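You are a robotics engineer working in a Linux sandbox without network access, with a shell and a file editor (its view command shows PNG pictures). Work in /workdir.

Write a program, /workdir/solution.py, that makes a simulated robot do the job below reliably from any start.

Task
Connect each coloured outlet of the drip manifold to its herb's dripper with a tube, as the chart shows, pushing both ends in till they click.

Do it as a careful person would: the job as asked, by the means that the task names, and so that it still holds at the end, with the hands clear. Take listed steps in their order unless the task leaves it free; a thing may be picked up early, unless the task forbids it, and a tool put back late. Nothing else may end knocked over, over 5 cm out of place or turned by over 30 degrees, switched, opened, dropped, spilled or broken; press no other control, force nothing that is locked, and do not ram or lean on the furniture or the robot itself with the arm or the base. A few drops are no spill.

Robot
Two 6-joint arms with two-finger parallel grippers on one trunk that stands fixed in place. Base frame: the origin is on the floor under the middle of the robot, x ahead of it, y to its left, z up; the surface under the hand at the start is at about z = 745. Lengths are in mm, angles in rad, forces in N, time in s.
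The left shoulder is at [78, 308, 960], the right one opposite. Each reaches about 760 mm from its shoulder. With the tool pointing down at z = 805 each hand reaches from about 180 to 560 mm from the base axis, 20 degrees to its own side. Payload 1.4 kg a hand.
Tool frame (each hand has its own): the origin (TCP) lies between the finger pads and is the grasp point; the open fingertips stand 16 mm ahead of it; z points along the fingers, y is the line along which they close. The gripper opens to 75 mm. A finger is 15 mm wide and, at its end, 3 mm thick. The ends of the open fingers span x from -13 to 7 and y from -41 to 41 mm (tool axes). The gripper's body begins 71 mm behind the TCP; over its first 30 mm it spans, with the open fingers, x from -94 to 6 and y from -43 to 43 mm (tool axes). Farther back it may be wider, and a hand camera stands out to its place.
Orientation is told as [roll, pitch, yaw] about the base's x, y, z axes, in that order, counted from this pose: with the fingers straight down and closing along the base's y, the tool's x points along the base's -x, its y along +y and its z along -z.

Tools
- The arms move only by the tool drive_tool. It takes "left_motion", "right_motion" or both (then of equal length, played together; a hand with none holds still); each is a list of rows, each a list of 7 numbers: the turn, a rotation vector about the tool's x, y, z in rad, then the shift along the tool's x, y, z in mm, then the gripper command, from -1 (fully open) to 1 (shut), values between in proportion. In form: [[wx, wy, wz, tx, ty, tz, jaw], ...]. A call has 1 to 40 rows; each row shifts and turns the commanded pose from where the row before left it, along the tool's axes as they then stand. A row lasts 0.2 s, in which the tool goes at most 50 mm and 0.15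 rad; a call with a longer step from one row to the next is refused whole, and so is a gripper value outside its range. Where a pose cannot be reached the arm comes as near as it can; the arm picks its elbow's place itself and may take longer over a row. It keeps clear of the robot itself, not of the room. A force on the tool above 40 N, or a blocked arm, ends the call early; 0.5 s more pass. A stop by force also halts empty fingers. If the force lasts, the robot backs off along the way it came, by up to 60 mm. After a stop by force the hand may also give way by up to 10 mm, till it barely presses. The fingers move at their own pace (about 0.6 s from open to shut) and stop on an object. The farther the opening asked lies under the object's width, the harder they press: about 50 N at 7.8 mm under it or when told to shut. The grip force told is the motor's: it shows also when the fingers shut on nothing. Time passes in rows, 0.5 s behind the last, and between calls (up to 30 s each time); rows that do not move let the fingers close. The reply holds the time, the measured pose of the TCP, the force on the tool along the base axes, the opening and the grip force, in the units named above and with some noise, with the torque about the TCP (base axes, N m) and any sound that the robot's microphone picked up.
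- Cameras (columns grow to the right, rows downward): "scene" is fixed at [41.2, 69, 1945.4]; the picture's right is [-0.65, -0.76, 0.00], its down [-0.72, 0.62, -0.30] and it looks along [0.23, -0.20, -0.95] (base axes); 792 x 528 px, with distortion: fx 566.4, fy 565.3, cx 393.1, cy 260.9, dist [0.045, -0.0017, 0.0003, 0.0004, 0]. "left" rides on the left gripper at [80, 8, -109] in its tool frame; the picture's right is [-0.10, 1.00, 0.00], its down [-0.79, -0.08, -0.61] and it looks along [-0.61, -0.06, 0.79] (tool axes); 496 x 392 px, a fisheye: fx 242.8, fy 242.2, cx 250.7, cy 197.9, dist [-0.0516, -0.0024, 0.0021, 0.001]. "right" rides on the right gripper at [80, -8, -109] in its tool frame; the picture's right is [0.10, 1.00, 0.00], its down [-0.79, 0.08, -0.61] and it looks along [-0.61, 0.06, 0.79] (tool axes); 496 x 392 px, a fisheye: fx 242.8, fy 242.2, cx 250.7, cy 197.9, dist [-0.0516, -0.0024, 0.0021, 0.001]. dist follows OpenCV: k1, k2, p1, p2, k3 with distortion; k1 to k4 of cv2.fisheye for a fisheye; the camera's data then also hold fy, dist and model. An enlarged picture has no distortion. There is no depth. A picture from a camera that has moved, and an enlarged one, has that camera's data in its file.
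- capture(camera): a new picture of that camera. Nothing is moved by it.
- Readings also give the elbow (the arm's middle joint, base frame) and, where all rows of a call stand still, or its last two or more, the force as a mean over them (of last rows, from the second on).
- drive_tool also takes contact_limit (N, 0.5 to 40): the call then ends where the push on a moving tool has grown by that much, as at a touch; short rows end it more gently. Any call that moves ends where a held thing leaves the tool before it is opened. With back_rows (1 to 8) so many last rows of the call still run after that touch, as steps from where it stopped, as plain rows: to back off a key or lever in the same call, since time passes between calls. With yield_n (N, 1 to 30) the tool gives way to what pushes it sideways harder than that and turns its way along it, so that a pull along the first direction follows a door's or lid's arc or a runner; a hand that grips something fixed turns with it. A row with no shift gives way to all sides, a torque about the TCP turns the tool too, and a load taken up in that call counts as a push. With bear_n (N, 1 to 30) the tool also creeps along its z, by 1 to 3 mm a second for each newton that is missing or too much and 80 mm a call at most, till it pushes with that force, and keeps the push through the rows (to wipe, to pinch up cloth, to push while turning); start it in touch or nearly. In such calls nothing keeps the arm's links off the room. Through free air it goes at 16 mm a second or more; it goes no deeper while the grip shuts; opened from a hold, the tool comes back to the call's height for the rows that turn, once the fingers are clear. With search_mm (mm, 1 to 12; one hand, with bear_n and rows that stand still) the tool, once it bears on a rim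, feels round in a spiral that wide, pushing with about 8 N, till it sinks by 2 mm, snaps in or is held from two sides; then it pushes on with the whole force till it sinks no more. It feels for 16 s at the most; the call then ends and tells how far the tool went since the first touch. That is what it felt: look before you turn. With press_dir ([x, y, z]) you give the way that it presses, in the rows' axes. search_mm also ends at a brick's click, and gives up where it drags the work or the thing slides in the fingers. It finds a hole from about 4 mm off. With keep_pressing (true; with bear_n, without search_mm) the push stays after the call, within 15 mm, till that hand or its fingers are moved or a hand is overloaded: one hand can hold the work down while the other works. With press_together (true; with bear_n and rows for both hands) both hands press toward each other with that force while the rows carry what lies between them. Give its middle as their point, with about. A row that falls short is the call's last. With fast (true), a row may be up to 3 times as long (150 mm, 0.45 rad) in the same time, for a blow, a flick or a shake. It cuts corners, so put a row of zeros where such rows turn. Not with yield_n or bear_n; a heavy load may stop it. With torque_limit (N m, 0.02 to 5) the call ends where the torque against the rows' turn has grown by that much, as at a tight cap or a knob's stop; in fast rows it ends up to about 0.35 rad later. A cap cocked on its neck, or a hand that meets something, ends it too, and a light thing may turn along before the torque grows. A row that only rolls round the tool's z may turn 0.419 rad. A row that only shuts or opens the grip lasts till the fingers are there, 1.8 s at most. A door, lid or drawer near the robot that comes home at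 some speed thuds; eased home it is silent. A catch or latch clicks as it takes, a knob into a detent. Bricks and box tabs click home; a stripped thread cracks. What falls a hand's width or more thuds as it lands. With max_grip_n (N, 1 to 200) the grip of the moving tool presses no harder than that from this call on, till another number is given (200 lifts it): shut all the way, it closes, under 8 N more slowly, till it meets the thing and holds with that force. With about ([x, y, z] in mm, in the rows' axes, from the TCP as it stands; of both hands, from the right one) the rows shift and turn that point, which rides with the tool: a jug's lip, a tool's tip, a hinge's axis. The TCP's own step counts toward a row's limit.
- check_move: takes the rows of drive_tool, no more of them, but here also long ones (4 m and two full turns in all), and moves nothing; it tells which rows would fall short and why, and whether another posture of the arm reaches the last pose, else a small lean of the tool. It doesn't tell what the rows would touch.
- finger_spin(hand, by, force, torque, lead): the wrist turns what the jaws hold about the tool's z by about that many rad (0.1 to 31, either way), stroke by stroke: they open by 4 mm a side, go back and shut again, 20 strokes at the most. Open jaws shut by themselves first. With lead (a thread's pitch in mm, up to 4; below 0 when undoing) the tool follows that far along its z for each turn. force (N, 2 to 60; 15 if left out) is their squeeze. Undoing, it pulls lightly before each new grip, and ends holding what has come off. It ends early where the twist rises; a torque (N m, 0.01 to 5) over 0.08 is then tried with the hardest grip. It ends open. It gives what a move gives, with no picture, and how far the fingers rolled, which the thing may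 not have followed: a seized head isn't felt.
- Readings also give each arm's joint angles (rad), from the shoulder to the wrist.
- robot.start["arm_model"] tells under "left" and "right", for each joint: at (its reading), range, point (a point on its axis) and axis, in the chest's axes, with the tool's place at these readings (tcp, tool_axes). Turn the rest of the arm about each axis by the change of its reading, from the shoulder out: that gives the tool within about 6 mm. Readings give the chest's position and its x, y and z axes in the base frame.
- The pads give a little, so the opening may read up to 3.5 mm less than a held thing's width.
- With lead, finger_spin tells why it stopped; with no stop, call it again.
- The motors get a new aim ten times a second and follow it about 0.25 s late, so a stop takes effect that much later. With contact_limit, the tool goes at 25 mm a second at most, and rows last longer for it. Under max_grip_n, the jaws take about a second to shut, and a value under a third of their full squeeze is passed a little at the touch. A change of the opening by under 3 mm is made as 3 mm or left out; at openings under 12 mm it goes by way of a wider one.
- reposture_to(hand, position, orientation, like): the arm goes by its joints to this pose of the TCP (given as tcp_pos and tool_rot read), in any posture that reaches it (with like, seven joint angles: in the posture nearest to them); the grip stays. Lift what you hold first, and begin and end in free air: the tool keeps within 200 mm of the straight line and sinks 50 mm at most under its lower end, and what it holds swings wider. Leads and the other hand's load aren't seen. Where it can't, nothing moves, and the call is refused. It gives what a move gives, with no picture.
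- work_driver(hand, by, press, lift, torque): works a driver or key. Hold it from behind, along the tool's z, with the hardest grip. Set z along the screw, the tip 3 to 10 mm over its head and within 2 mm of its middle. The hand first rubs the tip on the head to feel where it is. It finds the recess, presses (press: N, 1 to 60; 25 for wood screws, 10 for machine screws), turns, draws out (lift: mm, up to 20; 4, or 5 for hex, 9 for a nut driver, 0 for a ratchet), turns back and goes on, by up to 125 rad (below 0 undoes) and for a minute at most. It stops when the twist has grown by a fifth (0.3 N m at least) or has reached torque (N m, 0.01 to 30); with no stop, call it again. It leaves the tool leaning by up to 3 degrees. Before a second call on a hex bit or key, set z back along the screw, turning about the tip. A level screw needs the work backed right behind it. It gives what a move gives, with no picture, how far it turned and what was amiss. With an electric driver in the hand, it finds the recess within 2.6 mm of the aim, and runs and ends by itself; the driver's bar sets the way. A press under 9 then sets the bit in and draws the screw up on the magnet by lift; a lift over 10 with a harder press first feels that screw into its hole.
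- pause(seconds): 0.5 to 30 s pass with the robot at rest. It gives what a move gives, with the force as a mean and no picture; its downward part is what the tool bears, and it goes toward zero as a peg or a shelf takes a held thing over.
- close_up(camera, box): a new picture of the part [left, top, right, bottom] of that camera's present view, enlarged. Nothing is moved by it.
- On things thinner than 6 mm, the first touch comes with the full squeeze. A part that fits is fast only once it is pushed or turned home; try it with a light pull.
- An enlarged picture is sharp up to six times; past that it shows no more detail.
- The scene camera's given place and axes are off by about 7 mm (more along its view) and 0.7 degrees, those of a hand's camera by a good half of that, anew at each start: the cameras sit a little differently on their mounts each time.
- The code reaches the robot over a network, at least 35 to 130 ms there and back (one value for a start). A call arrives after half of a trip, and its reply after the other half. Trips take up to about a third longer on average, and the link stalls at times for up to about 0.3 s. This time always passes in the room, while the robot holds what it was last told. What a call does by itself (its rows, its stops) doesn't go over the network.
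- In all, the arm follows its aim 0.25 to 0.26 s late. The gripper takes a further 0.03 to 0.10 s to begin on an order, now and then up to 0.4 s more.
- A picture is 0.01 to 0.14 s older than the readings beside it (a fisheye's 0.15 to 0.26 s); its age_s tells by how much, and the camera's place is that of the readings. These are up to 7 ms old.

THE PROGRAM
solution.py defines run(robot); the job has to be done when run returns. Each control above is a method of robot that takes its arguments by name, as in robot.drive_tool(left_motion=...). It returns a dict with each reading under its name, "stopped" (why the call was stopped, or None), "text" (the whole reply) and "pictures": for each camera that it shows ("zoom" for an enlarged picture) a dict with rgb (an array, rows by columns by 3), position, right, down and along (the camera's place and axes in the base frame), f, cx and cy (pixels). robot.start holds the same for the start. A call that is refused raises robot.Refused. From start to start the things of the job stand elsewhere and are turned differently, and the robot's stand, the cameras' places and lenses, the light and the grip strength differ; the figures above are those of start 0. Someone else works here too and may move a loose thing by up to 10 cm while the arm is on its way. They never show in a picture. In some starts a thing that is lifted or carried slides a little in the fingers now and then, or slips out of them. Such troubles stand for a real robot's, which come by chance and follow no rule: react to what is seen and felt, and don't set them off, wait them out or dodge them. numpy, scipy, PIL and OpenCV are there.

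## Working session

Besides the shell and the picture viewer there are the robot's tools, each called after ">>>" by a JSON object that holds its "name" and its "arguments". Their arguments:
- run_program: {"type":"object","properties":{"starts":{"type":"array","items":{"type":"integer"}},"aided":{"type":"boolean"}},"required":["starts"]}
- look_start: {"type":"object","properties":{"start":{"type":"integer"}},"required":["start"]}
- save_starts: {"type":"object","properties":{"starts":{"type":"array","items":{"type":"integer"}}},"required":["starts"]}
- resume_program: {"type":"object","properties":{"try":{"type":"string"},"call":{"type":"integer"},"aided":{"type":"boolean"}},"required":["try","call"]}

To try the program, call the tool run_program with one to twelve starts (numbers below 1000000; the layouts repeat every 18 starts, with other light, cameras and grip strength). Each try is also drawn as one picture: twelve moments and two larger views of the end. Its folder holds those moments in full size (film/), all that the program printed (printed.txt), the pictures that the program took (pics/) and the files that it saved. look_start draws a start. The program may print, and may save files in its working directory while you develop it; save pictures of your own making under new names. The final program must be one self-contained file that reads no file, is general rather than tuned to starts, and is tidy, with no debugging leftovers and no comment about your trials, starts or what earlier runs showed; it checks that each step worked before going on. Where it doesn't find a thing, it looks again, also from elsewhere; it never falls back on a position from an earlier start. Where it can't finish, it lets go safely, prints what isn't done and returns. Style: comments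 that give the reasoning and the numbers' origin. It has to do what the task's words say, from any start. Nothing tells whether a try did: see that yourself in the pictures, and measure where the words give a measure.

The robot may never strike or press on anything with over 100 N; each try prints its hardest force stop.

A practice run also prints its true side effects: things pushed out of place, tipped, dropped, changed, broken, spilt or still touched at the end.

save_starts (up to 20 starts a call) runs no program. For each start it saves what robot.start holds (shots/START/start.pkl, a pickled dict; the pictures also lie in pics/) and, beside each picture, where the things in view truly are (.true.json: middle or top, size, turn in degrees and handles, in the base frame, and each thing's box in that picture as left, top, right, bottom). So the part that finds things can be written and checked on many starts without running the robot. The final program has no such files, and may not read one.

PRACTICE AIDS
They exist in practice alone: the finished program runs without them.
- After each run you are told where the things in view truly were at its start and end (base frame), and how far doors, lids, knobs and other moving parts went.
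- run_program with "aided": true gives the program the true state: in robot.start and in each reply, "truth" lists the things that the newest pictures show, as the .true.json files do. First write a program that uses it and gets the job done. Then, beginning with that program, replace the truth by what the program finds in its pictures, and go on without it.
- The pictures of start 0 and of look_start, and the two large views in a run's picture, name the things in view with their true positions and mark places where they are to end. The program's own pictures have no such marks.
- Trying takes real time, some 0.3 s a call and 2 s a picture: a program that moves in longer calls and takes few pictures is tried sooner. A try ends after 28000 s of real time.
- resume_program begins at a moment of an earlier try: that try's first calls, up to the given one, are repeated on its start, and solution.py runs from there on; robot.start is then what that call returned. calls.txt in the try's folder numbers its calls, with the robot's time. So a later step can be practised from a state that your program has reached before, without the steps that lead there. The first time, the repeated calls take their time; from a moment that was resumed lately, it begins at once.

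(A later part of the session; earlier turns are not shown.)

```bash
cd /workdir && cat src/f_arm.py src/g_room.py
```

```text
# ---------------------------------------------------------------- calibration

class Calibration:
    """Kalman filter for where the rig stands and for what each arm's readings miss.

    The readings come from the motors, so each joint has an unknown offset, the shoulder sags with reach, and the
    camera sits a little off its mount. Every picture of the rig tells the camera's true pose and so improves these.
    """
    PER_ARM = 13

    def __init__(self, rig):
        self.state = np.r_[rig.t, azimuth_of(rig.R[:, 0]), np.zeros(2 * self.PER_ARM)]
        # Doubts as the data sheet gives them: scene camera about 20 mm at the table, tool 2 to 6 degrees over six
        # joints, camera mount 4 mm and 0.4 degrees.
        arm = np.r_[[1.6 * DEG] * 6, [3.5] * 3, [0.4 * DEG] * 3, 0.15 * DEG]
        self.cover = np.diag(np.r_[15, 15, 1, 1.5 * DEG, arm, arm] ** 2)

    def own(self, hand):
        first = 4 + self.PER_ARM * HANDS.index(hand)
        return np.arange(first, first + self.PER_ARM)

    def rig(self, state=None):
        state = self.state if state is None else state
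        return Pose(state[:3], rot(UP * state[3]))

    def offsets(self, hand, q, state=None):
        own = (self.state if state is None else state)[self.own(hand)]
        reach = UPPER_ARM * np.sin(q[1]) + FOREARM * np.sin(q[1] + q[2])
        return own[:6] + np.eye(6)[1] * (own[12] + 0.1 * DEG) * (reach - 300) / 100

    def camera(self, arm, q, state=None):
        own = (self.state if state is None else state)[self.own(arm.hand)]
        tool = Pose(*arm.kin.pose(q + self.offsets(arm.hand, q, state)))
        return tool @ arm.mount.nudged(own[6:12], arm.mount.t)

    def mismatch(self, arm, q, seen, state):
        """The nudge about the camera that takes its modelled pose in the rig's frame to the seen one."""
        model = self.rig(state).inverse() @ self.camera(arm, q, state)
        return np.r_[seen.t - model.t, rotvec(seen.R @ model.R.T)]

    def rates(self, arm, q, seen, state):
        now, rates = self.mismatch(arm, q, seen, state), np.zeros((6, len(state)))
        for i in np.r_[0:4, self.own(arm.hand)]:
            rates[:, i] = (now - self.mismatch(arm, q, seen, state + 1e-4 * np.eye(len(state))[i])) / 1e-4
        return now, rates

    def doubt(self, arm):
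        """How far off (mm, degrees) the camera's present pose relative to the rig may be."""
        _, rates = self.rates(arm, arm.q, self.rig().inverse() @ self.camera(arm, arm.q), self.state)
        variance = np.diag(rates @ self.cover @ rates.T)
        return np.sqrt(variance[:3].max()) + 1.5, np.sqrt(variance[3:].max()) / DEG + 0.4

    def learn(self, arm, seen, information):
        """Takes in one sighting of the camera's pose in the rig's frame; an implausible one is refused."""
        # Play in the gears leaves about 1 mm and 0.25 degrees that no offset explains.
        noise = np.linalg.inv(spread(1., 0.25)) + np.linalg.inv(information + spread(30, 10))
        state = self.state
        for _ in range(3):
            miss, rates = self.rates(arm, arm.q, seen, state)
            miss = miss + rates @ (state - self.state)
            weight = np.linalg.inv(rates @ self.cover @ rates.T + noise)
            gain = self.cover @ rates.T @ weight
            state = self.state + gain @ miss
        if miss @ weight @ miss > 40:
            return False
        self.state, self.cover = state, self.cover - gain @ rates @ self.cover
        return True


# ---------------------------------------------------------------- moving an arm

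# Both measured from command against reading: how far friction holds a joint behind its command, and the torque
# (N mm) that a joint gives for each radian by which the command leads it.
FRICTION_LAG = np.array([0.1, 0.25, 0.22, 0.18, 0.2, 0.14]) * DEG
STIFFNESS = np.array([80., 80., 80., 12., 10., 10.]) * 1000
JAW_OPEN, JAW_SHUT = -1., 1.
PARKED = np.array([-1.45, -0.25, 1.75, 1.45, np.pi / 2, 0.])      # folded, hand high, turned out to its own side
FINGER_FRONT, FINGER_TIP = 5., 16.5          # the fingers' side toward the camera (x) and their ends (z)


class Trouble(Exception):
    """A step did not work; the caller decides whether to try again."""


def jaw_for(opening):
    return 1 - 2 * opening / 75


def finger_thickness(z):
    return np.interp(z, [-55, -42, -10, 16], [27, 24, 10, 3])


class Arm:
    """One arm and its camera. Poses given to it and told by it are true ones, by the calibration."""

    def __init__(self, robot, hand):
        self.robot, self.hand, self.kin = robot, hand, Kinematics(robot.start, hand)
        self.calibration, self.jaw, self.droop, self.clicks, self.pops = None, JAW_OPEN, np.zeros(6), 0, 0
        self.take_readings(robot.start)
        self.aim, self.aim_known = self.read, True
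        self.lens = View(robot.start['pictures'][hand])
        self.mount = self.read.inverse() @ Pose(self.lens.position, self.lens.axes)

    def take_readings(self, reply):
        tool = Rotation.from_euler('xyz', reply[self.hand + '_tool_rot']).as_matrix() @ tool_axes(0.)
        self.read = Pose(reply[self.hand + '_tcp_pos'], tool)
        q = self.kin.joints(self.read.t, self.read.R)
        self.q = np.array(reply[self.hand + '_joint angles'])[JOINTS] if q is None else q
        self.width, self.force = reply[self.hand + '_gripper_width'], np.array(reply[self.hand + '_wrist_force'])
        self.clicks += any(sound in str(reply.get('heard', '')) for sound in ('snap', 'click'))
        self.pops += 'pop' in str(reply.get('heard', ''))

    @property
    def pose(self):
        return Pose(*self.kin.pose(self.q + self.calibration.offsets(self.hand, self.q)))

    def joints_for(self, pose):
        """The readings at which the tool truly has this pose, or None."""
        q = self.kin.joints(pose.t, pose.R)
        return None if q is None else q - self.calibration.offsets(self.hand, q)

    def margin(self, pose):
        q = self.joints_for(pose)
        return -1. if q is None else self.kin.margin(q)

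    def bracing(self, q, force, at):
        """How far each joint's command has to lead so that the point at (tool axes) pushes with this force.

        The wrist is several times softer than the shoulder, so a command that merely lies deeper would push askew.
        """
        tcp, R, points, axes = self.kin.chain(q)
        return (axes * np.cross(tcp + R @ at - points, force)).sum(1) / STIFFNESS

    def give(self, direction, at):
        """How many mm the point at gives way for each newton in this direction."""
        return float(self.bracing(self.q, direction, at) ** 2 @ STIFFNESS)

    def rows(self, path):
        steps = [a.inverse() @ b for a, b in zip([self.aim] + path, path)]
        return [[float(x) for x in (*rotvec(s.R), *s.t, self.jaw)] for s in steps]

    def drive(self, path, **options):
        """Runs through these commanded poses, or raises Trouble if the arm is stopped or falls short.

        The rows are steps, so the robot's commanded pose has to be kept track of. After a stop it goes on from where
        the tool is; after falling short, it does so in position or in turn, whichever was missed.
        """
        for first in range(0, len(path), 40):
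            part = path[first:first + 40]
            try:
                reply = self.robot.drive_tool(**{self.hand + '_motion': self.rows(part)}, **options)
            except self.robot.Refused as refusal:
                raise Trouble(f'a move was refused: {refusal}')
            self.take_readings(reply)
            self.aim, short = part[-1], re.search(r'short by ([\d.]+) mm', reply['text'])
            if reply['stopped'] or (short and float(short[1]) > 0):
                self.aim, self.aim_known = self.read, False
                raise Trouble(reply['stopped'] or 'the arm fell short')
            if short:
                self.aim, self.aim_known = Pose(self.aim.t, self.read.R), False

    def path_through(self, stations, speed):
        """Commanded poses, at most speed mm apart, with the joints turning evenly from one station to the next."""
        first, path = self.kin.joints(self.aim.t, self.aim.R), []
        first = self.q if first is None else first
        for last in stations:
            at = lambda s: Pose(*self.kin.pose(first + s * (last - first)))
            probe = [at(s) for s in np.linspace(0, 1, 9)]
            steps = [a.inverse() @ b for a, b in zip(probe, probe[1:])]
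            count = int(8.4 * max(max(norm(s.t) / speed, norm(rotvec(s.R)) / 0.14) for s in steps)) + 1
            path += [at(s) for s in np.arange(1, count + 1) / count]
            first = last
        return path + path[-1:]      # the last row lets the arm come to rest

    def move(self, *poses, speed=45., force=None, at=None, free=True):
        """Goes through these poses to the last, where it pushes with force, if that is given.

        Each joint is led by its friction lag. After a move through free air, what it still missed corrects the droop;
        only in part, since every move also has a random error of about 0.8 mm.
        """
        targets = [self.joints_for(pose) for pose in poses]
        if targets[-1] is None or self.kin.margin(targets[-1]) < -0.08:
            raise Trouble('a pose is out of reach')
        targets = [q for q in targets if q is not None]
        way = targets[-1] - ([self.q] + targets)[-2]
        lead = np.sign(way) * FRICTION_LAG * (np.abs(way) > 0.06 * DEG)
        if force is not None:
            lead = lead + self.bracing(targets[-1], force, at)
        self.drive(self.path_through([self.within_limits(q) for q in targets[:-1] + [targets[-1] + lead]], speed))
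        if free and force is None and self.aim_known:
            self.droop = np.clip(self.droop + 0.4 * (targets[-1] - self.q), -1.5 * DEG, 1.5 * DEG)
        elif free and force is None:
            self.aim, self.aim_known = Pose(*self.kin.pose(self.q + lead + self.droop)), True

    def stir(self, pose, forces, at):
        """Stays in this pose, in touch with something, while the point at pushes with one force after the other."""
        q = self.joints_for(pose)
        self.drive(self.path_through([self.within_limits(q + self.bracing(q, force, at)) for force in forces], 8.))

    def within_limits(self, q):
        return np.clip(q + self.droop, self.kin.low + 0.005, self.kin.high - 0.005)

    def settle(self, pose, within, speed=20.):
        for _ in range(3):
            self.move(pose, speed=speed)
            if norm(self.pose.t - pose.t) < within:
                break

    def grip(self, jaw, **options):
        self.jaw = jaw
        self.drive([self.aim], **options)

    def true_view(self, picture):
        view = View(picture)
        told = Pose(*self.kin.pose(self.q)) @ self.mount
        true = self.calibration.camera(self, self.q) @ told.inverse() @ Pose(view.position, view.axes)
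        view.position, view.axes = true.t, true.R
        return view

    def look(self):
        return self.true_view(self.robot.capture(camera=self.hand)['pictures'][self.hand])

    def look_closely(self, points, border):
        """An enlarged picture of these points with border mm around them."""
        camera = self.calibration.camera(self, self.q)
        self.lens.position, self.lens.axes = camera.t, camera.R
        box = self.lens.box_around(points, border)
        return self.true_view(self.robot.close_up(camera=self.hand, box=box)['pictures']['zoom'])

    def sight_rig(self, view):
        """Finds the rig in this picture and learns from it. Returns the rig's pose in the picture's frame, or None."""
        found = locate_rig(view, self.calibration.rig(), *self.calibration.doubt(self), hidden=self.hides())
        if found is None:
            return None
        rig, _, information = found
        seen = rig.inverse() @ Pose(view.position, view.axes)
        if not self.calibration.learn(self, seen, information):
            return None
        camera = self.calibration.camera(self, self.q)
        view.position, view.axes = camera.t, camera.R
        return camera @ seen.inverse()

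    def hides(self):
        """A test of which points this hand's own fingers or body hide from its camera."""
        to_tool, half = self.pose.inverse(), self.width / 2

        def hidden(view, points):
            eye = to_tool(view.position)
            rays = to_tool(points) - eye
            share = (FINGER_FRONT - eye[0]) / np.minimum(rays[..., 0], -1e-6)      # where a ray passes the fingers
            y, z = np.abs(eye[1] + share * rays[..., 1]), eye[2] + share * rays[..., 2]
            return (z < -55) | ((z < FINGER_TIP) & (y > half - 0.5) & (y < half + finger_thickness(z)))
        return hidden


# ---------------------------------------------------------------- what the hand has to keep clear of

@functools.lru_cache
def hand_shape(opening):
    """Balls (centre in tool axes, radius) that outline the hand, so close that no socket fits between them.

    The fingers' outline was measured in pictures; the body's size is the data sheet's.
    """
    back = lambda z: np.interp(z, [-53, 16], [-94, -8])
    outline = [(x, z) for z in np.linspace(16, -53, 6) for x in np.linspace(back(z), 7, 2 - int(back(z) / 16))[1:]] \
        + [(back(z), z) for z in np.linspace(16, -53, 14)]
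    # The fingertips may come nearer to things than the rest: their place is known best.
    fingers = [[x, side * (opening / 2 + finger_thickness(z)), z, -5 * (z > 0)] for side in (-1, 1) for x, z in outline]
    body = [[x, y, z, 0] for x in np.linspace(-94, 6, 7) for y in np.linspace(-43, 43, 6) for z in (-71, -101)
            if z == -71 or abs(y) == 43 or x in (-94, 6)]
    camera = [[20, 0, -108, 8], [40, 0, -108, 8], [60, 0, -110, 8], [86, 0, -122, 20]]
    wrist = [[-44, 0, -125, 35], [*WRIST, 40]]
    balls = np.array(fingers + body + camera + wrist, float)
    return balls[:, :3], balls[:, 3]


SIGHT_LINE = np.linspace([80, 0, -109], [8, 0, 28], 6)      # from the camera to a held connector's tip


def outside(*excess):
    """Distance to a box or cylinder from how far a point exceeds it in each of its directions; negative inside."""
    excess = np.array(np.broadcast_arrays(*excess))
    return np.linalg.norm(np.maximum(excess, 0), axis=0) + np.minimum(excess.max(0), 0)


def between(value, low, high):
    return np.maximum(low - value, value - high)


def body_distance(points):
    """Distance to the robot's base plate and the arms' columns, sized by where check_move stops the hand."""
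    x, y, z = points.T
    plate = outside(x - 163, np.abs(y) - 441, between(z, 809, 859))
    from_axis = np.hypot(x - 60, np.abs(y) - 300)
    return np.min([plate, outside(from_axis - 110, between(z, 830, 868)), outside(from_axis - 64, between(z, 830, 985))], 0)


def rig_distance(points, filled, spared=None):
    """Distance of points in the rig's frame to manifold, planter, plants, plugs and all sockets but the spared one."""
    x, y, z = points.T
    pipe = outside(np.hypot(x, z - 24) - np.where(np.abs(y) > 193, 17.5, 14.5), between(y, -232, 262))
    feet = outside(np.abs(x) - 31, between(np.abs(y), 193, 215), z - 8)
    walls = np.maximum(between(x, 72, 232), np.abs(y) - 275)
    planter = np.minimum(outside(walls, z - 70), outside(between(walls, -10, 0), z - 80))
    plants = outside(between(x, 170, 225), np.abs(y) - 255, z - 140)
    apart = np.hypot(x - SOCKETS[:, :1], y - SOCKETS[:, 1:2])
    sockets = outside(apart - 12.3, z - SOCKETS[:, 2:])[np.arange(len(SOCKETS)) != spared]
    plugs = outside(apart - BODY_RADIUS, z - SOCKETS[:, 2:] - BODY_LENGTH)[sorted(filled)]
    return np.min([pipe, feet, planter, plants, *sockets, *plugs], 0)


def arch_distance(points, pair):
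    """Distance of points in the rig's frame to where the arch between two plugs may be, or the room under it.

    The tube leaves both plugs straight up, but the arch may lean to either side, mostly by less than 25 degrees.
    """
    a, b = SOCKETS[list(pair)] + UP * BODY_LENGTH
    span, along = norm((b - a)[:2]), unit((b - a) * [1, 1, 0])
    s = np.linspace(0, 1, 20)
    blend, rise = s * s * (3 - 2 * s), 215 - 0.55 * norm(b - a)
    x, z = (points - a) @ along, points[:, 2]
    height = np.interp(x, span * blend, a[2] + (b[2] - a[2]) * blend + 3 * s * (1 - s) * rise)
    sway = np.tan(25 * DEG) * np.clip(z - np.interp(x, [0, span], [a[2], b[2]]), 0, 0.75 * rise)
    return outside(np.abs((points - a) @ cross(UP, along)) - sway, between(x, 0, span), z - height)


def chord_distance(points, pairs):
    """Level distance of points in the rig's frame to the nearest line between the sockets of one of the pairs."""
    lines = [np.linspace(*SOCKETS[list(pair), :2], 12) for pair in pairs] or [np.full((1, 2), 1e4)]
    return np.linalg.norm(np.atleast_2d(points)[:, None, :2] - np.vstack(lines), axis=2).min(1)


def tightness(value, least, ample):
    """A cost: nothing from ample on, 1 at least, and prohibitive below that."""
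    return np.inf if value < least else (max(ample - value, 0) / (ample - least)) ** 2


class Room:
    """What stands on the table, and what it costs an arm to take a pose among it."""

    def __init__(self, calibration, pairs=(), filled=()):
        self.calibration, self.pairs, self.filled = calibration, list(pairs), set(filled)
        self.failures = []      # tool poses in which something has just gone wrong

    @property
    def joined(self):
        return [pair for pair in self.pairs if self.filled.issuperset(pair)]

    def changed(self, filled=(), emptied=()):
        """The room as it will be with these sockets filled and these emptied."""
        return Room(self.calibration, self.pairs, self.filled.union(filled) - set(emptied))

    def free_sockets(self):
        return [i for i in range(len(SOCKETS)) if i not in self.filled]

    def posture_cost(self, arm, q):
        """Nearness of these joint readings to the joints' limits and to the robot's body, which it avoids as if the
        fingers were wide open."""
        cost = tightness(arm.kin.margin(q), 0.02, 0.2) if q is not None else np.inf
        if cost < np.inf:
            centres, radii = hand_shape(75.)
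            tcp, R, joints, _ = arm.kin.chain(q)
            clear = body_distance(np.vstack([centres @ R.T + tcp, joints[3]])) - np.r_[np.maximum(radii, 0), 40]
            cost += tightness(clear.min(), 2, 16)
        return cost

    def arch_cost(self, placement, opening):
        """The fingers may push an arch aside. But the camera's stalk would hook it, and it may hide the socket."""
        centres, radii = hand_shape(opening)
        points = placement(np.vstack([centres, SIGHT_LINE]))
        clear = np.min([arch_distance(points, pair) for pair in self.joined], 0) - np.r_[radii, [0] * len(SIGHT_LINE)]
        among, in_sight = np.split(np.clip((15 - clear) / 25, 0, 1), [len(centres)])
        camera = centres[:, 0] > 10
        return 3 * among[~camera].mean() + 5 * among[camera].max() ** 2 + 1.5 * in_sight.mean()

    def cost(self, arm, pose, opening, socket=None):
        cost = self.posture_cost(arm, arm.joints_for(pose))
        if cost < np.inf:
            centres, radii = hand_shape(opening)
            placement = self.calibration.rig().inverse() @ pose
            points = placement(centres)
            cost += 2 * tightness((rig_distance(points, self.filled, socket) - radii).min(), 3, 14)
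            cost += tightness((points[:, 2] - radii)[centres[:, 2] < -20].min(), 6, 24)
            cost += self.arch_cost(placement, opening) if self.joined and cost < np.inf else 0
            for other in self.failures:
                cost += 1.5 * (norm(pose.t - other.t) < 40) * np.exp(-(norm(rotvec(pose.R.T @ other.R)) / 0.45) ** 2)
        return cost
```

```bash
cd /workdir && cat src/h_plan.py
```

```text
# ---------------------------------------------------------------- choosing grasps

GRASP_SLANT = 72 * DEG      # with less, the palm meets the table or the tube's arch
PUSH_SLANT = 20 * DEG       # the push then points nearly at the wrist, and the camera stays high
PUSHES = (15., 22., 29., 35.)      # the tightest fit takes about 25 N, friction some more; the arm stops at 40 N
HELD_WIDTH = 13.
TUBE_SPAN = 320.            # between the faces of a loose tube's connectors
# A tube that is plugged in at one end arches over and comes down about this far away, its free connector leaning
# so far from the vertical (outlet, dripper).
SPAN, LANDING_TILT = (250., 228.), (56 * DEG, 42 * DEG)
AZIMUTHS = np.arange(-180, 180, 5) * DEG

Grasp = namedtuple('Grasp', 'R opening back')           # back: how far behind the connector's face the pads close
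Stand = namedtuple('Stand', 'socket yaw azimuth')       # azimuth: where the tube leads from the hand


def cheapest(options, *stages):
    """Of options (cost, choice), the one that costs least with each stage's cost added. Later stages are the dearer
    ones to reckon and are skipped where an option has lost already."""
    best = (np.inf, None)
    for cost, choice in sorted(options, key=lambda option: option[0]):
        for stage in stages:
            cost += stage(choice) if cost < best[0] else 0
        if cost < best[0]:
            best = cost, choice
    return best


def grasp_pose(connector, grasp):
    """The tool pose of this grasp, as low as the table lets the fingertips get."""
    pose = Pose(connector([0, 0, -grasp.back]) - grasp.R @ PINCH, grasp.R)
    return raised(pose, max(0., TABLE - pose(hand_shape(grasp.opening)[0])[:, 2].min()))


def shallowness(connector, grasp):
    """How far the table keeps the middle of the pads above the connector's axis."""
    return grasp_pose(connector, grasp)(PINCH)[2] - connector([0, 0, -grasp.back])[2]


def cheapest_grasp(room, arm, connector, options):
    """Options are (cost, (roll, twist, slant, opening, back)). The hand may be rolled about the connector's axis,
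    and twisted about its own: closing turns the connector into line."""
    @functools.lru_cache
    def build(option):
        roll, twist, slant, opening, back = option
        R = rot(connector.z * roll) @ tool_axes(azimuth_of(-connector.z), slant - tilt_of(connector)) @ rot(UP * twist)
        return Grasp(R, opening, back), grasp_pose(connector, Grasp(R, opening, back))

    def in_view(option):      # the base plate must not hide the connector
        return tightness(body_distance(np.linspace(build(option)[1](arm.mount.t), connector(TIP), 24)).min(), 3, 15)

    cost, option = cheapest(options, lambda o: 0 if arm.margin(build(o)[1]) > 0 else np.inf,
                            lambda o: 3 * tightness(-shallowness(connector, build(o)[0]), -10, -3), in_view,
                            lambda o: room.cost(arm, build(o)[1], o[3]),
                            lambda o: 0.3 * room.posture_cost(arm, arm.joints_for(raised(build(o)[1], 45))))
    return cost, option and build(option)[0]


def awkwardness(tilt, roll, twist, opening):
    """A roll lifts one finger off a connector that lies flat; a twisted hand needs a wider opening."""
    return (roll * np.sin(tilt) ** 3 / (22 * DEG)) ** 2 + (roll / (80 * DEG)) ** 2 + (twist / (20 * DEG)) ** 2 \
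        + (0.3 + abs(twist) / (15 * DEG)) * (opening < 30)


def best_grasp(room, arm, connector, coarse=False):
    """The least cost at which this arm can take the connector for plugging, and the grasp for that."""
    tilt = tilt_of(connector)
    rolls = np.arange(-60, 61, 30 if coarse else 15) * DEG
    twists = [0.] if coarse else np.array([0, -14, 14, -28, 28]) * DEG
    slants = [s for s in np.arange(28, 93, 8) * DEG if -30 * DEG < s - tilt < 40 * DEG]
    # A connector that lies flat, or is turned into line, ends up about 2 mm farther out of the fingers.
    back = lambda twist: OVERHANG - 1.5 * (tilt > 75 * DEG) - abs(twist) / (14 * DEG)
    options = [(awkwardness(tilt, roll, twist, opening) + ((slant - GRASP_SLANT) / (25 * DEG)) ** 2,
                (roll, twist, slant, opening, back(twist)))
               for roll, twist, slant, opening in itertools.product(rolls, twists, slants, (34., 23.))]
    best = cheapest_grasp(room, arm, connector, [option for option in options if option[0] < 4])
    return best if best[0] < 4.5 else (np.inf, None)


def any_grasp(room, arm, connector):
    """Like best_grasp, but just for moving the connector to a better place: at any slant, either way round, and if
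    need be by the tube behind it."""
    tilt = tilt_of(connector)
    options = [(awkwardness(tilt, roll, twist, opening) + (lean / (40 * DEG)) ** 2 + about / 6 + (back > BODY_LENGTH),
                (roll, twist + about, tilt + lean, opening, back))
               for roll, twist, about, lean, opening, back in itertools.product(
                   np.arange(-45, 46, 15) * DEG, np.array([0, -20, 20, -35, 35]) * DEG, (0, np.pi),
                   np.arange(-72, 49, 12) * DEG, (34., 23.), (13., 48.)) if abs(lean) < 50 * DEG]
    return cheapest_grasp(room, arm, connector, [option for option in options if option[0] < 6])


def holds_well(held, slack=0.):
    """Once pivoted, the face has to clear the fingertips (10 mm) while the pads hold more than the tapered tail."""
    overhang = overhang_of(held) + offset_of(held) * np.sin(slant_of(held) - PUSH_SLANT)
    return 12.5 - 0.5 * slack < overhang < 20.5 + slack and -4 - slack < offset_of(held) < 5 + slack


# ---------------------------------------------------------------- choosing how to stand at a socket

def plug_pose(top, yaw, held, height=-SPIGOT_LENGTH):
    """The tool pose that holds the connector upright with its tip this high over a socket's top."""
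    R = tool_axes(yaw, slant_of(held))
    R = turn_onto(R @ held.z, -UP) @ R
    return Pose(top + UP * height - R @ held(TIP), R)


def pushing_cost(room, arm, socket, pose, force, at):
    """The cost of a pose at a socket. The command leads it by the joints' give and has to be allowed as well, and so
    has the pose from which the hand comes down. A stretched arm is soft and rubs hard in its joints."""
    cost = room.cost(arm, pose, 26., socket)
    if cost < np.inf:
        q = arm.joints_for(pose)
        cost += 0.5 * room.posture_cost(arm, q + arm.bracing(q, force, at))
        cost += 0.3 * room.posture_cost(arm, arm.joints_for(raised(pose, 26)))
        cost += (max(norm((pose.t - arm.kin.base)[:2]) - 480, 0) / 70) ** 2
    return cost


def best_plugging(room, arm, stands, slant=None):
    """Of stands (cost, stand), the one in which a connector is best pushed home: cost, stand and slant.

    Unless the slant is given, it is still to be set by pivoting, which ends some degrees off.
    """
    def push(choice, off=0.):
        stand, held = choice[0], held_as(choice[1] + off)
        pose = plug_pose(room.calibration.rig()(SOCKETS[stand.socket]), stand.yaw, held)
        return pushing_cost(room, arm, stand.socket, pose, -UP * PUSHES[-2], held(TIP))

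    slants = PUSH_SLANT + np.array([0, 8, -9, -18, -28]) * DEG if slant is None else [slant]
    offs = [lambda choice, off=off: 0.2 * min(push(choice, off * DEG), 3.) for off in (7, -7) if slant is None]
    cost, choice = cheapest([(cost + ((s - PUSH_SLANT) / (19 * DEG)) ** 2, (stand, s)) for cost, stand in stands for s in slants],
                            push, *offs)
    return cost, *(choice or (None, None))


def best_pivoting(room, arm, stands, slant, wanted):
    """Of stands (cost, stand), the one in which a connector is best pivoted to the wanted slant: cost, stand and
    the hand's lean. The spigot should start about 40 degrees off the vertical at most, or it may jam."""
    def pivot(choice, ahead, height):
        (socket, yaw, _), R = choice[0], tool_axes(choice[0].yaw, choice[1])
        pose = Pose(room.calibration.rig()(SOCKETS[socket]) + way * ahead * heading(yaw) + height * UP - R @ PINCH, R)
        return 0.7 * pushing_cost(room, arm, socket, pose, -5 * way * heading(yaw), PINCH)

    way = np.sign(slant - wanted)
    liked = float(np.clip(slant - 40 * DEG, wanted + 6 * DEG, 45 * DEG)) if way > 0 else wanted
    options = [(cost + (change / (10 * DEG)) ** 2, (stand, liked + change))
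               for cost, stand in stands for change in np.array([0, 6, -6, 12, -12]) * DEG]
    # The pads begin the swing 32 mm beside the socket's middle and end it 9 mm beside it.
    cost, choice = cheapest(options, lambda choice: pivot(choice, 9, 21), lambda choice: pivot(choice, 32, 15))
    return cost, *(choice or (None, None))


def tube_needed(room, first, socket, yaw):
    """How much tube it takes from the plug at first to a hand at the socket; from 265 mm on it is taut.

    The tube leaves the fingers about 70 mm from the socket on the palm's side, and bends with a radius of about 18 mm.
    """
    back = room.calibration.rig().R @ (SOCKETS[first] - SOCKETS[socket])
    ahead, aside = back @ heading(yaw) - 70, abs(back @ heading(yaw + np.pi / 2)) - 18
    return 30 + np.hypot(np.hypot(ahead, aside), back[2]) + 18 * np.arctan2(max(aside, 0), ahead)


def tethered_stands(room, first, socket):
    """Stands for the free end of a tube that is plugged in at first. The tube leaves the hand on the palm's side;
    with the palm turned from the plug, it has to go round the hand."""
    back = azimuth_of(room.calibration.rig().R @ (SOCKETS[first] - SOCKETS[socket]))
    return [((turn / (100 * DEG)) ** 4 + 0.2 * (turn / (80 * DEG)) ** 2
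             + 2 * tightness(-tube_needed(room, first, socket, back + turn), -262, -205), Stand(socket, back + turn, back))
            for turn in np.arange(-140, 141, 10) * DEG]


def tethered_stations(room, first):
    """Stands for pivoting such a free end at any free socket. In a light grip, the tube should neither be bent
    sharply nor drag over an arch."""
    stations = []
    for socket in room.free_sockets():
        line = np.linspace(SOCKETS[first], SOCKETS[socket], 10)
        cost = 2.5 * tightness(norm(line[-1] - line[0]), 60, 125) + 0.7 * (chord_distance(line, room.joined).min() < 12)
        stations += [(cost + own + 0.5 * ((stand.yaw - stand.azimuth) / (60 * DEG)) ** 2, stand)
                     for own, stand in tethered_stands(room, first, socket)[::2]]
    return stations


def finishing_cost(room, arm, first, second):
    """What it costs this arm to pivot the free end of the tube at first and to plug it in at second."""
    cost = best_plugging(room, arm, tethered_stands(room, first, second))[0]
    return cost + best_pivoting(room, arm, tethered_stations(room, first), GRASP_SLANT, PUSH_SLANT)[0] if cost < np.inf else cost


# ---------------------------------------------------------------- choosing where a tube comes to lie

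def flat_at(point, azimuth):
    """A connector lying on the table with its tube toward the azimuth."""
    return placed([point[0], point[1], TABLE + BODY_RADIUS], -heading(azimuth))


def landing(room, socket, azimuth):
    """How the free connector comes to rest when the tube is laid from this socket toward the azimuth."""
    tilt = LANDING_TILT[socket >= COUNT]
    axis = np.sin(tilt) * heading(azimuth) - np.cos(tilt) * UP
    face = room.calibration.rig()(SOCKETS[socket]) + SPAN[socket >= COUNT] * heading(azimuth)
    return placed([face[0], face[1], TABLE + resting_height(axis)], axis)


def is_clear(room, connector, by=0.):
    points = room.calibration.rig().inverse()(connector([TIP, TAIL / 2, TAIL * 1.4]))
    return rig_distance(points, room.filled).min() > by


def lands_freely(room, connector):
    """On bare table between the planter's back and the table's edge, which lies 110 mm or more before the manifold."""
    return -95 < room.calibration.rig().inverse()(connector(TIP))[0] < 228 and is_clear(room, connector, 8)


def landing_costs(room, arms, first, second):
    """For each of the azimuths in which the free end may lie: what it costs to take it there and to plug it in."""
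    finishing = {arm: finishing_cost(room, arm, first, second) for arm in arms}
    least, costs = min(finishing.values()), np.full(len(AZIMUTHS), np.inf)
    for i, azimuth in enumerate(AZIMUTHS):
        free_end = landing(room, first, azimuth)
        if least < np.inf and lands_freely(room, free_end):
            costs[i] = cheapest([(cost, arm) for arm, cost in finishing.items()],
                                lambda arm: best_grasp(room, arm, free_end, coarse=True)[0])[0]
    return np.minimum(costs, least + 7)      # from elsewhere it can be moved, with some risk


def laying_costs(room, socket):
    """For each of the azimuths: the cost of setting a hanging end down that way and drawing the tube to the socket.

    That line should lead away from the arches, or the hand drags one along, and end on bare table.
    """
    costs = []
    for azimuth in AZIMUTHS:
        line = SOCKETS[socket] + np.outer(np.arange(0, 301, 30), room.calibration.rig().R.T @ heading(azimuth))
        clear, on_table = chord_distance(line, room.joined), line[line[:, 0] > -70]
        costs.append((max(min(clear[0], 75) + 15 - clear[1:].min(), 0) / 15) ** 2 + ((len(line) - len(on_table)) / 4) ** 2
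                     + 1.5 * (rig_distance(on_table[-1:] * [1, 1, 0] + 20 * UP, ())[0] < 0) + 3 * (line[-1, 0] > 250))
    return np.array(costs)


def trailing_stands(socket, costs_at):
    """For each yaw, the stand with the best azimuth for a loose tube; costs_at(turns) gives each azimuth's cost."""
    stands = []
    for yaw in AZIMUTHS[::2]:
        turns = wrap(yaw - AZIMUTHS)
        costs = costs_at(turns) + (turns / (50 * DEG)) ** 2 + np.where(np.abs(turns) > 66 * DEG, np.inf, 0)
        stands.append((float(costs.min()), Stand(socket, yaw, AZIMUTHS[costs.argmin()])))
    return stands


def loose_stations(room):
    """Stands for pivoting a loose tube's connector at any free socket."""
    stations = []
    for socket in room.free_sockets():
        laying = laying_costs(room, socket)
        stations += [option for option in trailing_stands(socket, lambda turns: laying)[::2] if option[0] < 4]
    return stations


def starting_stands(room, socket, landings):
    """Stands for a tube's first end, each behind the cost of what follows from it (landings, by azimuth)."""
    def costs_at(turns):
        # The tube's stiffness draws the free end about a third of the way to the hand's yaw, give or take 6 degrees.
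        misses = wrap(AZIMUTHS - (AZIMUTHS + 0.35 * turns)[:, None]) / (6 * DEG + 0.05 * np.abs(turns)[:, None])
        shares = np.exp(-0.5 * misses ** 2)
        return laying + shares @ np.minimum(landings, 1e3) / shares.sum(1)

    laying = laying_costs(room, socket)
    return [option for option in trailing_stands(socket, costs_at) if option[0] < 100]


def starting_cost(room, arm, stands):
    """What it costs this arm to pivot a loose tube's connector, to plug it in one of these stands, and all the rest."""
    return best_plugging(room, arm, stands)[0] + best_pivoting(room, arm, loose_stations(room), GRASP_SLANT, PUSH_SLANT)[0]


def leaving_slant(held):
    """The slant with which the tube leaves the hand: where the connector's is small, the palm turns it aside."""
    slant = slant_of(held)
    return slant if slant < -25 * DEG else max(slant, 55 * DEG)


def release_pose(bed, held, turn, lean):
    """The tool pose that holds the connector just over the bed, with the tube leading the same way."""
    R = tool_axes(azimuth_of(-bed.z) + turn + np.pi * (leaving_slant(held) < 0), lean)
    lowest = min((R @ held(TIP))[2], (R @ held(TAIL))[2], (R @ held.t)[2] - BODY_RADIUS, (R @ PINCH)[2] - 10)
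    return Pose([*(bed.t - R @ held.t)[:2], TABLE + 4 - lowest], R)


def best_release(room, arm, held, beds, *stages):
    """Of beds (cost, connector pose), the one in which the held connector is best let go, and the tool pose for it."""
    options = [(cost + (turn / (30 * DEG)) ** 2 + ((abs(slant_of(held) - lean) - tilt_of(bed)) / (50 * DEG)) ** 2,
                (bed, release_pose(bed, held, turn, lean)))
               for (cost, bed), turn, lean in itertools.product(beds, np.array([0, -25, 25, -50, 50]) * DEG,
                                                                np.array([-25, -10, 10, 30]) * DEG)]
    return cheapest(options, lambda choice: room.cost(arm, choice[1], 30.), *stages)[1] or (None, None)


def best_bed(room, arm, arms, held, others):
    """Where to put down a loose tube so that one of its ends can be taken well: the bed of the held end and the
    tool pose to let go in."""
    rig, beds, near_ends = room.calibration.rig(), [], {}
    for x, y, side, azimuth in itertools.product((-50, 0, 50), (320, 370, 420), (-1, 1), np.arange(-80, 81, 20) * DEG):
        near = flat_at(rig([x, side * y, 0]), azimuth)
        far = flat_at(near.t + TUBE_SPAN * heading(azimuth), azimuth + np.pi)
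        tube = rig.inverse()(np.linspace(near.t, far.t, 11))
        cost = (azimuth / (60 * DEG)) ** 2 + sum(norm(c.t - near.t) < 45 for c in others) \
            + tightness(rig_distance(tube, room.filled).min(), -30, 20) + max(0., np.abs(tube[:, 1]).max() - 480) / 50
        for bed, doubt in ((near, 0), (far, 1)):      # the end that hangs comes down less surely
            beds.append((cost + doubt + norm(bed.t - arm.pose.t) / 400, bed))
            near_ends[bed] = near
    taking = functools.lru_cache(lambda near: min(best_grasp(room, other, near, coarse=True)[0] for other in arms))
    return best_release(room, arm, held, [bed for bed in beds if bed[0] < 8], lambda choice: taking(near_ends[choice[0]]))
```

```bash
cd /workdir && cat src/i_steps.py
```

```text
# ---------------------------------------------------------------- travelling, looking and taking

CLEAR_HEIGHT = TABLE + 250      # over the arches of plugged tubes


class Handling:
    """Travelling, looking, and taking and putting down connectors."""

    def __init__(self, robot):
        self.robot, self.arms = robot, [Arm(robot, hand) for hand in HANDS]
        self.room, self.working = None, None
        self.held = None         # the connector in the working hand, in tool axes
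        self.attempt = None      # the tool pose that is to be avoided for a while if the present step fails

    @property
    def rig(self):
        return self.room.calibration.rig()

    def note_failure(self):
        self.room.failures += [self.attempt] if self.attempt else []
        self.attempt = None

    def above(self, arm, pose, height):
        """The pose lifted to about this height. As far as the arm needs it, the fingers tip outward, and failing that
        the pose stays lower or comes nearer."""
        q, out = arm.joints_for(pose), unit((pose(WRIST) - arm.kin.base) * [1, 1, 0])
        least = 0.06 if q is None else np.clip(arm.kin.margin(q) - 0.01, 0.02, 0.06)
        options = itertools.product(np.arange(0, 73, 6) * DEG, range(0, 181, 30), (0, 30, 60, 100, -30))
        for tip, lower, nearer in sorted(options, key=lambda o: o[0] / (65 * DEG) + o[1] / 30 + abs(o[2]) / 28):
            high = Pose([*(pose.t - nearer * out)[:2], max(height - lower, pose.t[2])], rot(cross(out, UP) * tip) @ pose.R)
            if arm.margin(high) > least and self.room.posture_cost(arm, arm.joints_for(high)) < 1.5:
                return high
        return pose

    def lift(self, arm, by):
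        arm.move(self.above(arm, arm.pose, arm.pose.t[2] + by), speed=15, free=False)

    def travel(self, arm, goal, height=CLEAR_HEIGHT):
        """Up, over and down to the goal. The other arm is parked first."""
        if self.working not in (None, arm):
            self.park(self.working)
        self.working = arm
        near = norm((goal.t - arm.pose.t)[:2]) < 60 and norm(rotvec(goal.R.T @ arm.pose.R)) < 0.8
        arm.move(*([] if near else [self.above(arm, arm.pose, height), self.above(arm, goal, height)]), goal)

    def park(self, arm):
        arm.move(self.above(arm, arm.pose, CLEAR_HEIGHT), Pose(*arm.kin.pose(PARKED)))
        self.working = None

    def look_at(self, target, yaw, distance=260., arm=None):
        """A picture of this place from near this yaw, with the calibration refreshed by it, and the arm that took it."""
        likeliest = arm or self.arms[int(target[1] < 0)]
        poses = []
        for turn, lean in itertools.product(np.arange(-100, 101, 20) * DEG, np.arange(-20, 41, 10) * DEG):
            R = tool_axes(yaw + turn, lean)      # the target shows beside the fingers
            poses.append(((turn / (60 * DEG)) ** 2 + ((lean + 10 * DEG) / (35 * DEG)) ** 2,
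                          Pose(target - R @ (likeliest.mount.t + distance * unit([-0.2, 0, 1])), R)))
        for arm in sorted(self.arms, key=lambda other: other is not likeliest):
            in_view = lambda pose: 3 * (body_distance(np.linspace(pose(arm.mount.t), target, 24)).min() < 5)
            pose = cheapest(poses, lambda pose: self.room.cost(arm, pose, 50.), in_view)[1]
            if pose:
                arm.jaw = JAW_OPEN
                self.travel(arm, pose)
                view = arm.look()
                r = arm.sight_rig(view)
                note('zone', view, rig=r)  #dbg
                return arm, view
        raise Trouble('there is no pose to look from')

    def connectors_in(self, arm, view, wanted):
        """The connectors in this picture that are not plugged in; wanted tests a rough position beforehand."""
        plugs, fits = [placed(self.rig(SOCKETS[i]), -UP) for i in self.room.filled], []
        for spot in teal_spots(view):
            at_spot = lambda c: norm(view.project(middle_of(c)) - spot) < 7 * view.pixels_per_mm(c.t)
            if any(map(at_spot, plugs + distinct(view, fits))):
                continue
            connector, merit = connector_on_table(view, spot)
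            if wanted(connector.t) and merit > 0.15:
                zoom = arm.look_closely(middle_of(connector), 45)
                new = [(c, merit) for c, merit in fits_in(zoom, arm.hides()) if merit > 0.45 and zoom.shows(c([TIP, TAIL])).all()]
                fits += [(lowered(view, c) if is_clear(self.room, c) else c, merit) for c, merit in new]
                note('zoom', zoom, conns=distinct(zoom, new))  #dbg
        return distinct(view, fits, plugs)

    def see_resting(self, arm, connector):
        """A close look at a connector that should still be about where it was."""
        view = arm.look_closely(connector([TIP, TAIL]), 22)
        change = lambda c: norm(c.t - connector.t) / 100 + angle_between(c.z, connector.z) / 3
        found, merit = max(fits_in(view, arm.hides(), [connector]), key=lambda fit: fit[1] - change(fit[0]))
        note('rest', view, conn=found, tool=arm.pose, w=arm.width); print(f'  rest q {merit:.2f} tilt {tilt_of(found) / DEG:.0f} az {azimuth_of(found.z) / DEG:.0f}', self.rig.inverse()(found([0, 0, -10])), self.robot.near(found.t))  #dbg
        is_plug = any(norm(found.t - self.rig(SOCKETS[i])) < 12 and tilt_of(found) < 25 * DEG for i in self.room.filled)
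        if merit < 0.3 or norm(found.t - connector.t) > 45 or is_plug:
            raise Trouble('the connector is not where it was seen')
        return found

    def see_held(self, arm, guesses, top=None):
        """Looks how the connector sits in the hand. Returns the picture, which also shows a socket's top if given."""
        if arm.width < 9:
            raise Trouble('the connector is not in the hand')
        points = (arm.pose @ guesses[0])([TIP, TAIL])
        view = arm.look_closely(points if top is None else np.vstack([points, top, top - UP * 14]), 9)
        # A socket's hole looks just like the tip, so the tip counts only while it is seen well beside that.
        with_tip = top is None or angle_between(points[0] - view.position, top - view.position) > 3.5 * DEG
        held, quality = fit_held(view, arm.pose, guesses, arm.hides(), with_tip)
        c = arm.pose @ held; print(f'  held slant {slant_of(held) / DEG:.1f} lat {held.z[1] / DEG:.1f} face', held.t, f'over {overhang_of(held):.1f} q {quality:.2f} tilt {tilt_of(c) / DEG:.1f} w {arm.width}', self.robot.near(c.t))  #dbg
        if top is None or quality < 0.3: note('held', view, conn=c, tool=arm.pose, w=arm.width)  #dbg
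        if quality < 0.25 and top is None:
            raise Trouble('the connector cannot be seen in the hand')
        self.held = held if quality > 0.3 else guesses[0]      # at a socket, another tube may cover it
        return view

    def reach_for(self, arm, connector, grasp):
        """Brings the open fingers down around a connector. The hand may nudge the tube on the way, so it looks again.

        A connector that lies flat is only held well if the fingertips press on the table.
        """
        lead = np.zeros(3)
        for lift in (12, 5, 5):
            pose = grasp_pose(connector, grasp)
            arm.settle(raised(pose, lift), 1.5)
            down = Pose(pose.t + lead - UP, pose.R)
            arm.move(down, down, speed=8, free=False, force=-UP * 3. * (shallowness(connector, grasp) > 0.1), at=PINCH)
            lead += 0.7 * np.clip(pose(PINCH) - arm.pose(PINCH), -4, 4) * [1, 1, 0]
            connector = self.see_resting(arm, connector)
            miss = grasp_pose(connector, grasp)(PINCH) - arm.pose(PINCH)
            print(f'  miss {miss @ connector.z:.1f}', miss @ pose.R, arm.force)  #dbg
            if abs(miss @ connector.z) < 2 + 6 * (grasp.back > BODY_LENGTH) and norm(miss) < 4.5 + grasp.back / 16:
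                break
        if norm(miss) > 8 + grasp.back / 16:
            raise Trouble('the hand does not get down to the connector')
        return connector

    def take(self, arm, connector, for_plugging=True):
        """Picks up a connector that was seen a moment ago; unless it is for plugging, any hold will do."""
        grasp = None
        for height in (60., 22.):
            grasp = (best_grasp if for_plugging else any_grasp)(self.room, arm, connector)[1] or grasp
            if grasp is None:
                raise Trouble('the connector cannot be reached')
            h = Pose(0 * UP, grasp.R).inverse() @ connector; print(f'  grasp slant {slant_of(h) / DEG:.0f} twist {h.z[1] / DEG:.0f} roll {grasp.R[2, 1] / DEG:.0f} lean {lean_of(grasp.R) / DEG:.0f} open {grasp.opening:.0f} back {grasp.back:.0f}')  #dbg
            self.attempt, arm.jaw = grasp_pose(connector, grasp), jaw_for(grasp.opening)
            self.travel(arm, self.above(arm, self.attempt, self.attempt.t[2] + height))
            connector = self.see_resting(arm, connector)
        for _ in range(3):
            connector = self.reach_for(arm, connector, grasp)
            seen = arm.pose.inverse() @ connector
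            guesses = [held_as(slant_of(seen) + off * DEG, overhang_of(seen)) for off in (0, 10, -10)]
            arm.grip(JAW_SHUT, max_grip_n=200 if grasp.back < BODY_LENGTH else 25)
            self.held = guesses[0]
            if for_plugging and abs(arm.width - HELD_WIDTH) < 2:      # else a tube lies between pad and connector
                self.see_held(arm, guesses)
            fitting = abs(arm.width - HELD_WIDTH) < 2 and (holds_well(self.held) or not for_plugging)
            if fitting or (grasp.back > BODY_LENGTH and 1.5 < arm.width < 7):
                self.attempt = None
                return self.lift(arm, 35)
            say('  REGRASP', arm.width, self.robot.n)  #dbg
            self.held = None
            arm.grip(jaw_for(grasp.opening))
            connector = self.see_resting(arm, connector)
        raise Trouble('the fingers get no good hold')

    def let_go(self, arm):
        self.held = None
        arm.grip(jaw_for(26))
        self.lift(arm, 60)

    def lower_toward(self, arm, goal, azimuth, reach):
        """Carries a loose tube to the goal so that it trails from there toward the azimuth.

        The hanging end is set down up to reach mm away, a bit too far, and drawn in: that leaves the tube straight.
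        The tube has to leave the hand well off the vertical meanwhile, or it may flop to any side.
        """
        slant, leaving = abs(slant_of(self.held)) / DEG, -held_as(leaving_slant(self.held)).z
        R = goal.R @ rot(EY * max(0., lean_of(goal.R) - max(leaving_slant(self.held) - 55 * DEG, 0)))
        # So far the hanging end is out and down from the hand; a part of the tube lies between the fingers.
        hangs_out, hangs_down = np.interp(slant, [30, 75], [100, 150]), np.interp(slant, [20, 75], [210, 250])
        options = []
        for out in np.arange(reach, 100, -20):
            spot = np.array([*(goal.t + out * heading(azimuth))[:2], TABLE + hangs_down - 40])
            far = Pose(spot, R)
            for _ in range(3):
                far = self.above(arm, Pose(spot - hangs_out * unit(far.R @ leaving * [1, 1, 0]), R), spot[2] + 60)
            launch = far.R @ leaving * [1, 1, 0]
            miss = norm((far.t + hangs_out * unit(launch) - spot)[:2])
            cost = (reach - out) / 100 + miss / 15 + 2 * (norm(launch) < 0.4) + 3 * (self.rig.inverse()(spot)[0] < -70)
            options.append((cost, far))
            if cost < (reach - out) / 100 + 0.2:
                break
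        far = cheapest(options, lambda pose: 0.1 * self.room.posture_cost(arm, arm.joints_for(pose)))[1] \
            or self.above(arm, Pose(goal.t, R), TABLE + hangs_down)
        way = self.rig.inverse()(np.linspace(arm.pose.t, far.t, 12))
        height = TABLE + hangs_down + (230 if chord_distance(way, self.room.joined).min() < 110 else 90)
        say(f'  lower out {out:.0f} height {height - TABLE:.0f} far', self.rig.inverse()(far.t), f'launch {norm(launch):.2f} {azimuth_of(launch) / DEG:.0f}')  #dbg
        arm.move(self.above(arm, arm.pose, height), self.above(arm, far, height), speed=30)
        arm.move(far, speed=15)
        self.robot.pause(seconds=1.)      # the tube stops swinging
        self.robot.hanging(arm)  #dbg
        halfway = Pose(goal.t + 0.4 * (far.t - goal.t) * [1, 1, 0], R)
        arm.move(self.above(arm, halfway, goal.t[2] + 65), raised(goal, 15), goal, speed=20)

    def swing(self, arm, first, goal):
        """Carries the free end of a tube that is plugged in at first to the goal, over the arches.

        The higher the hand goes, the nearer it has to stay to the plug, or the tube would pull on that.
        """
        anchor = self.rig(SOCKETS[first] + UP * BODY_LENGTH)

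        def aloft(pose, within, height):
            out = (pose.t - anchor) * [1, 1, 0]
            nearer = Pose(pose.t - unit(out) * max(0., norm(out) - within), pose.R)
            return self.above(arm, nearer if arm.margin(nearer) > 0.02 else pose, anchor[2] + height)

        way = self.rig.inverse()(np.linspace(arm.pose.t, goal.t, 12))
        within, height = (115, 170) if chord_distance(way, self.room.joined).min() < 30 else (150, 120)
        arm.move(aloft(arm.pose, 185, 85), aloft(arm.pose, within, height), aloft(goal, within, height),
                 aloft(goal, 185, 85), goal, speed=25)
```

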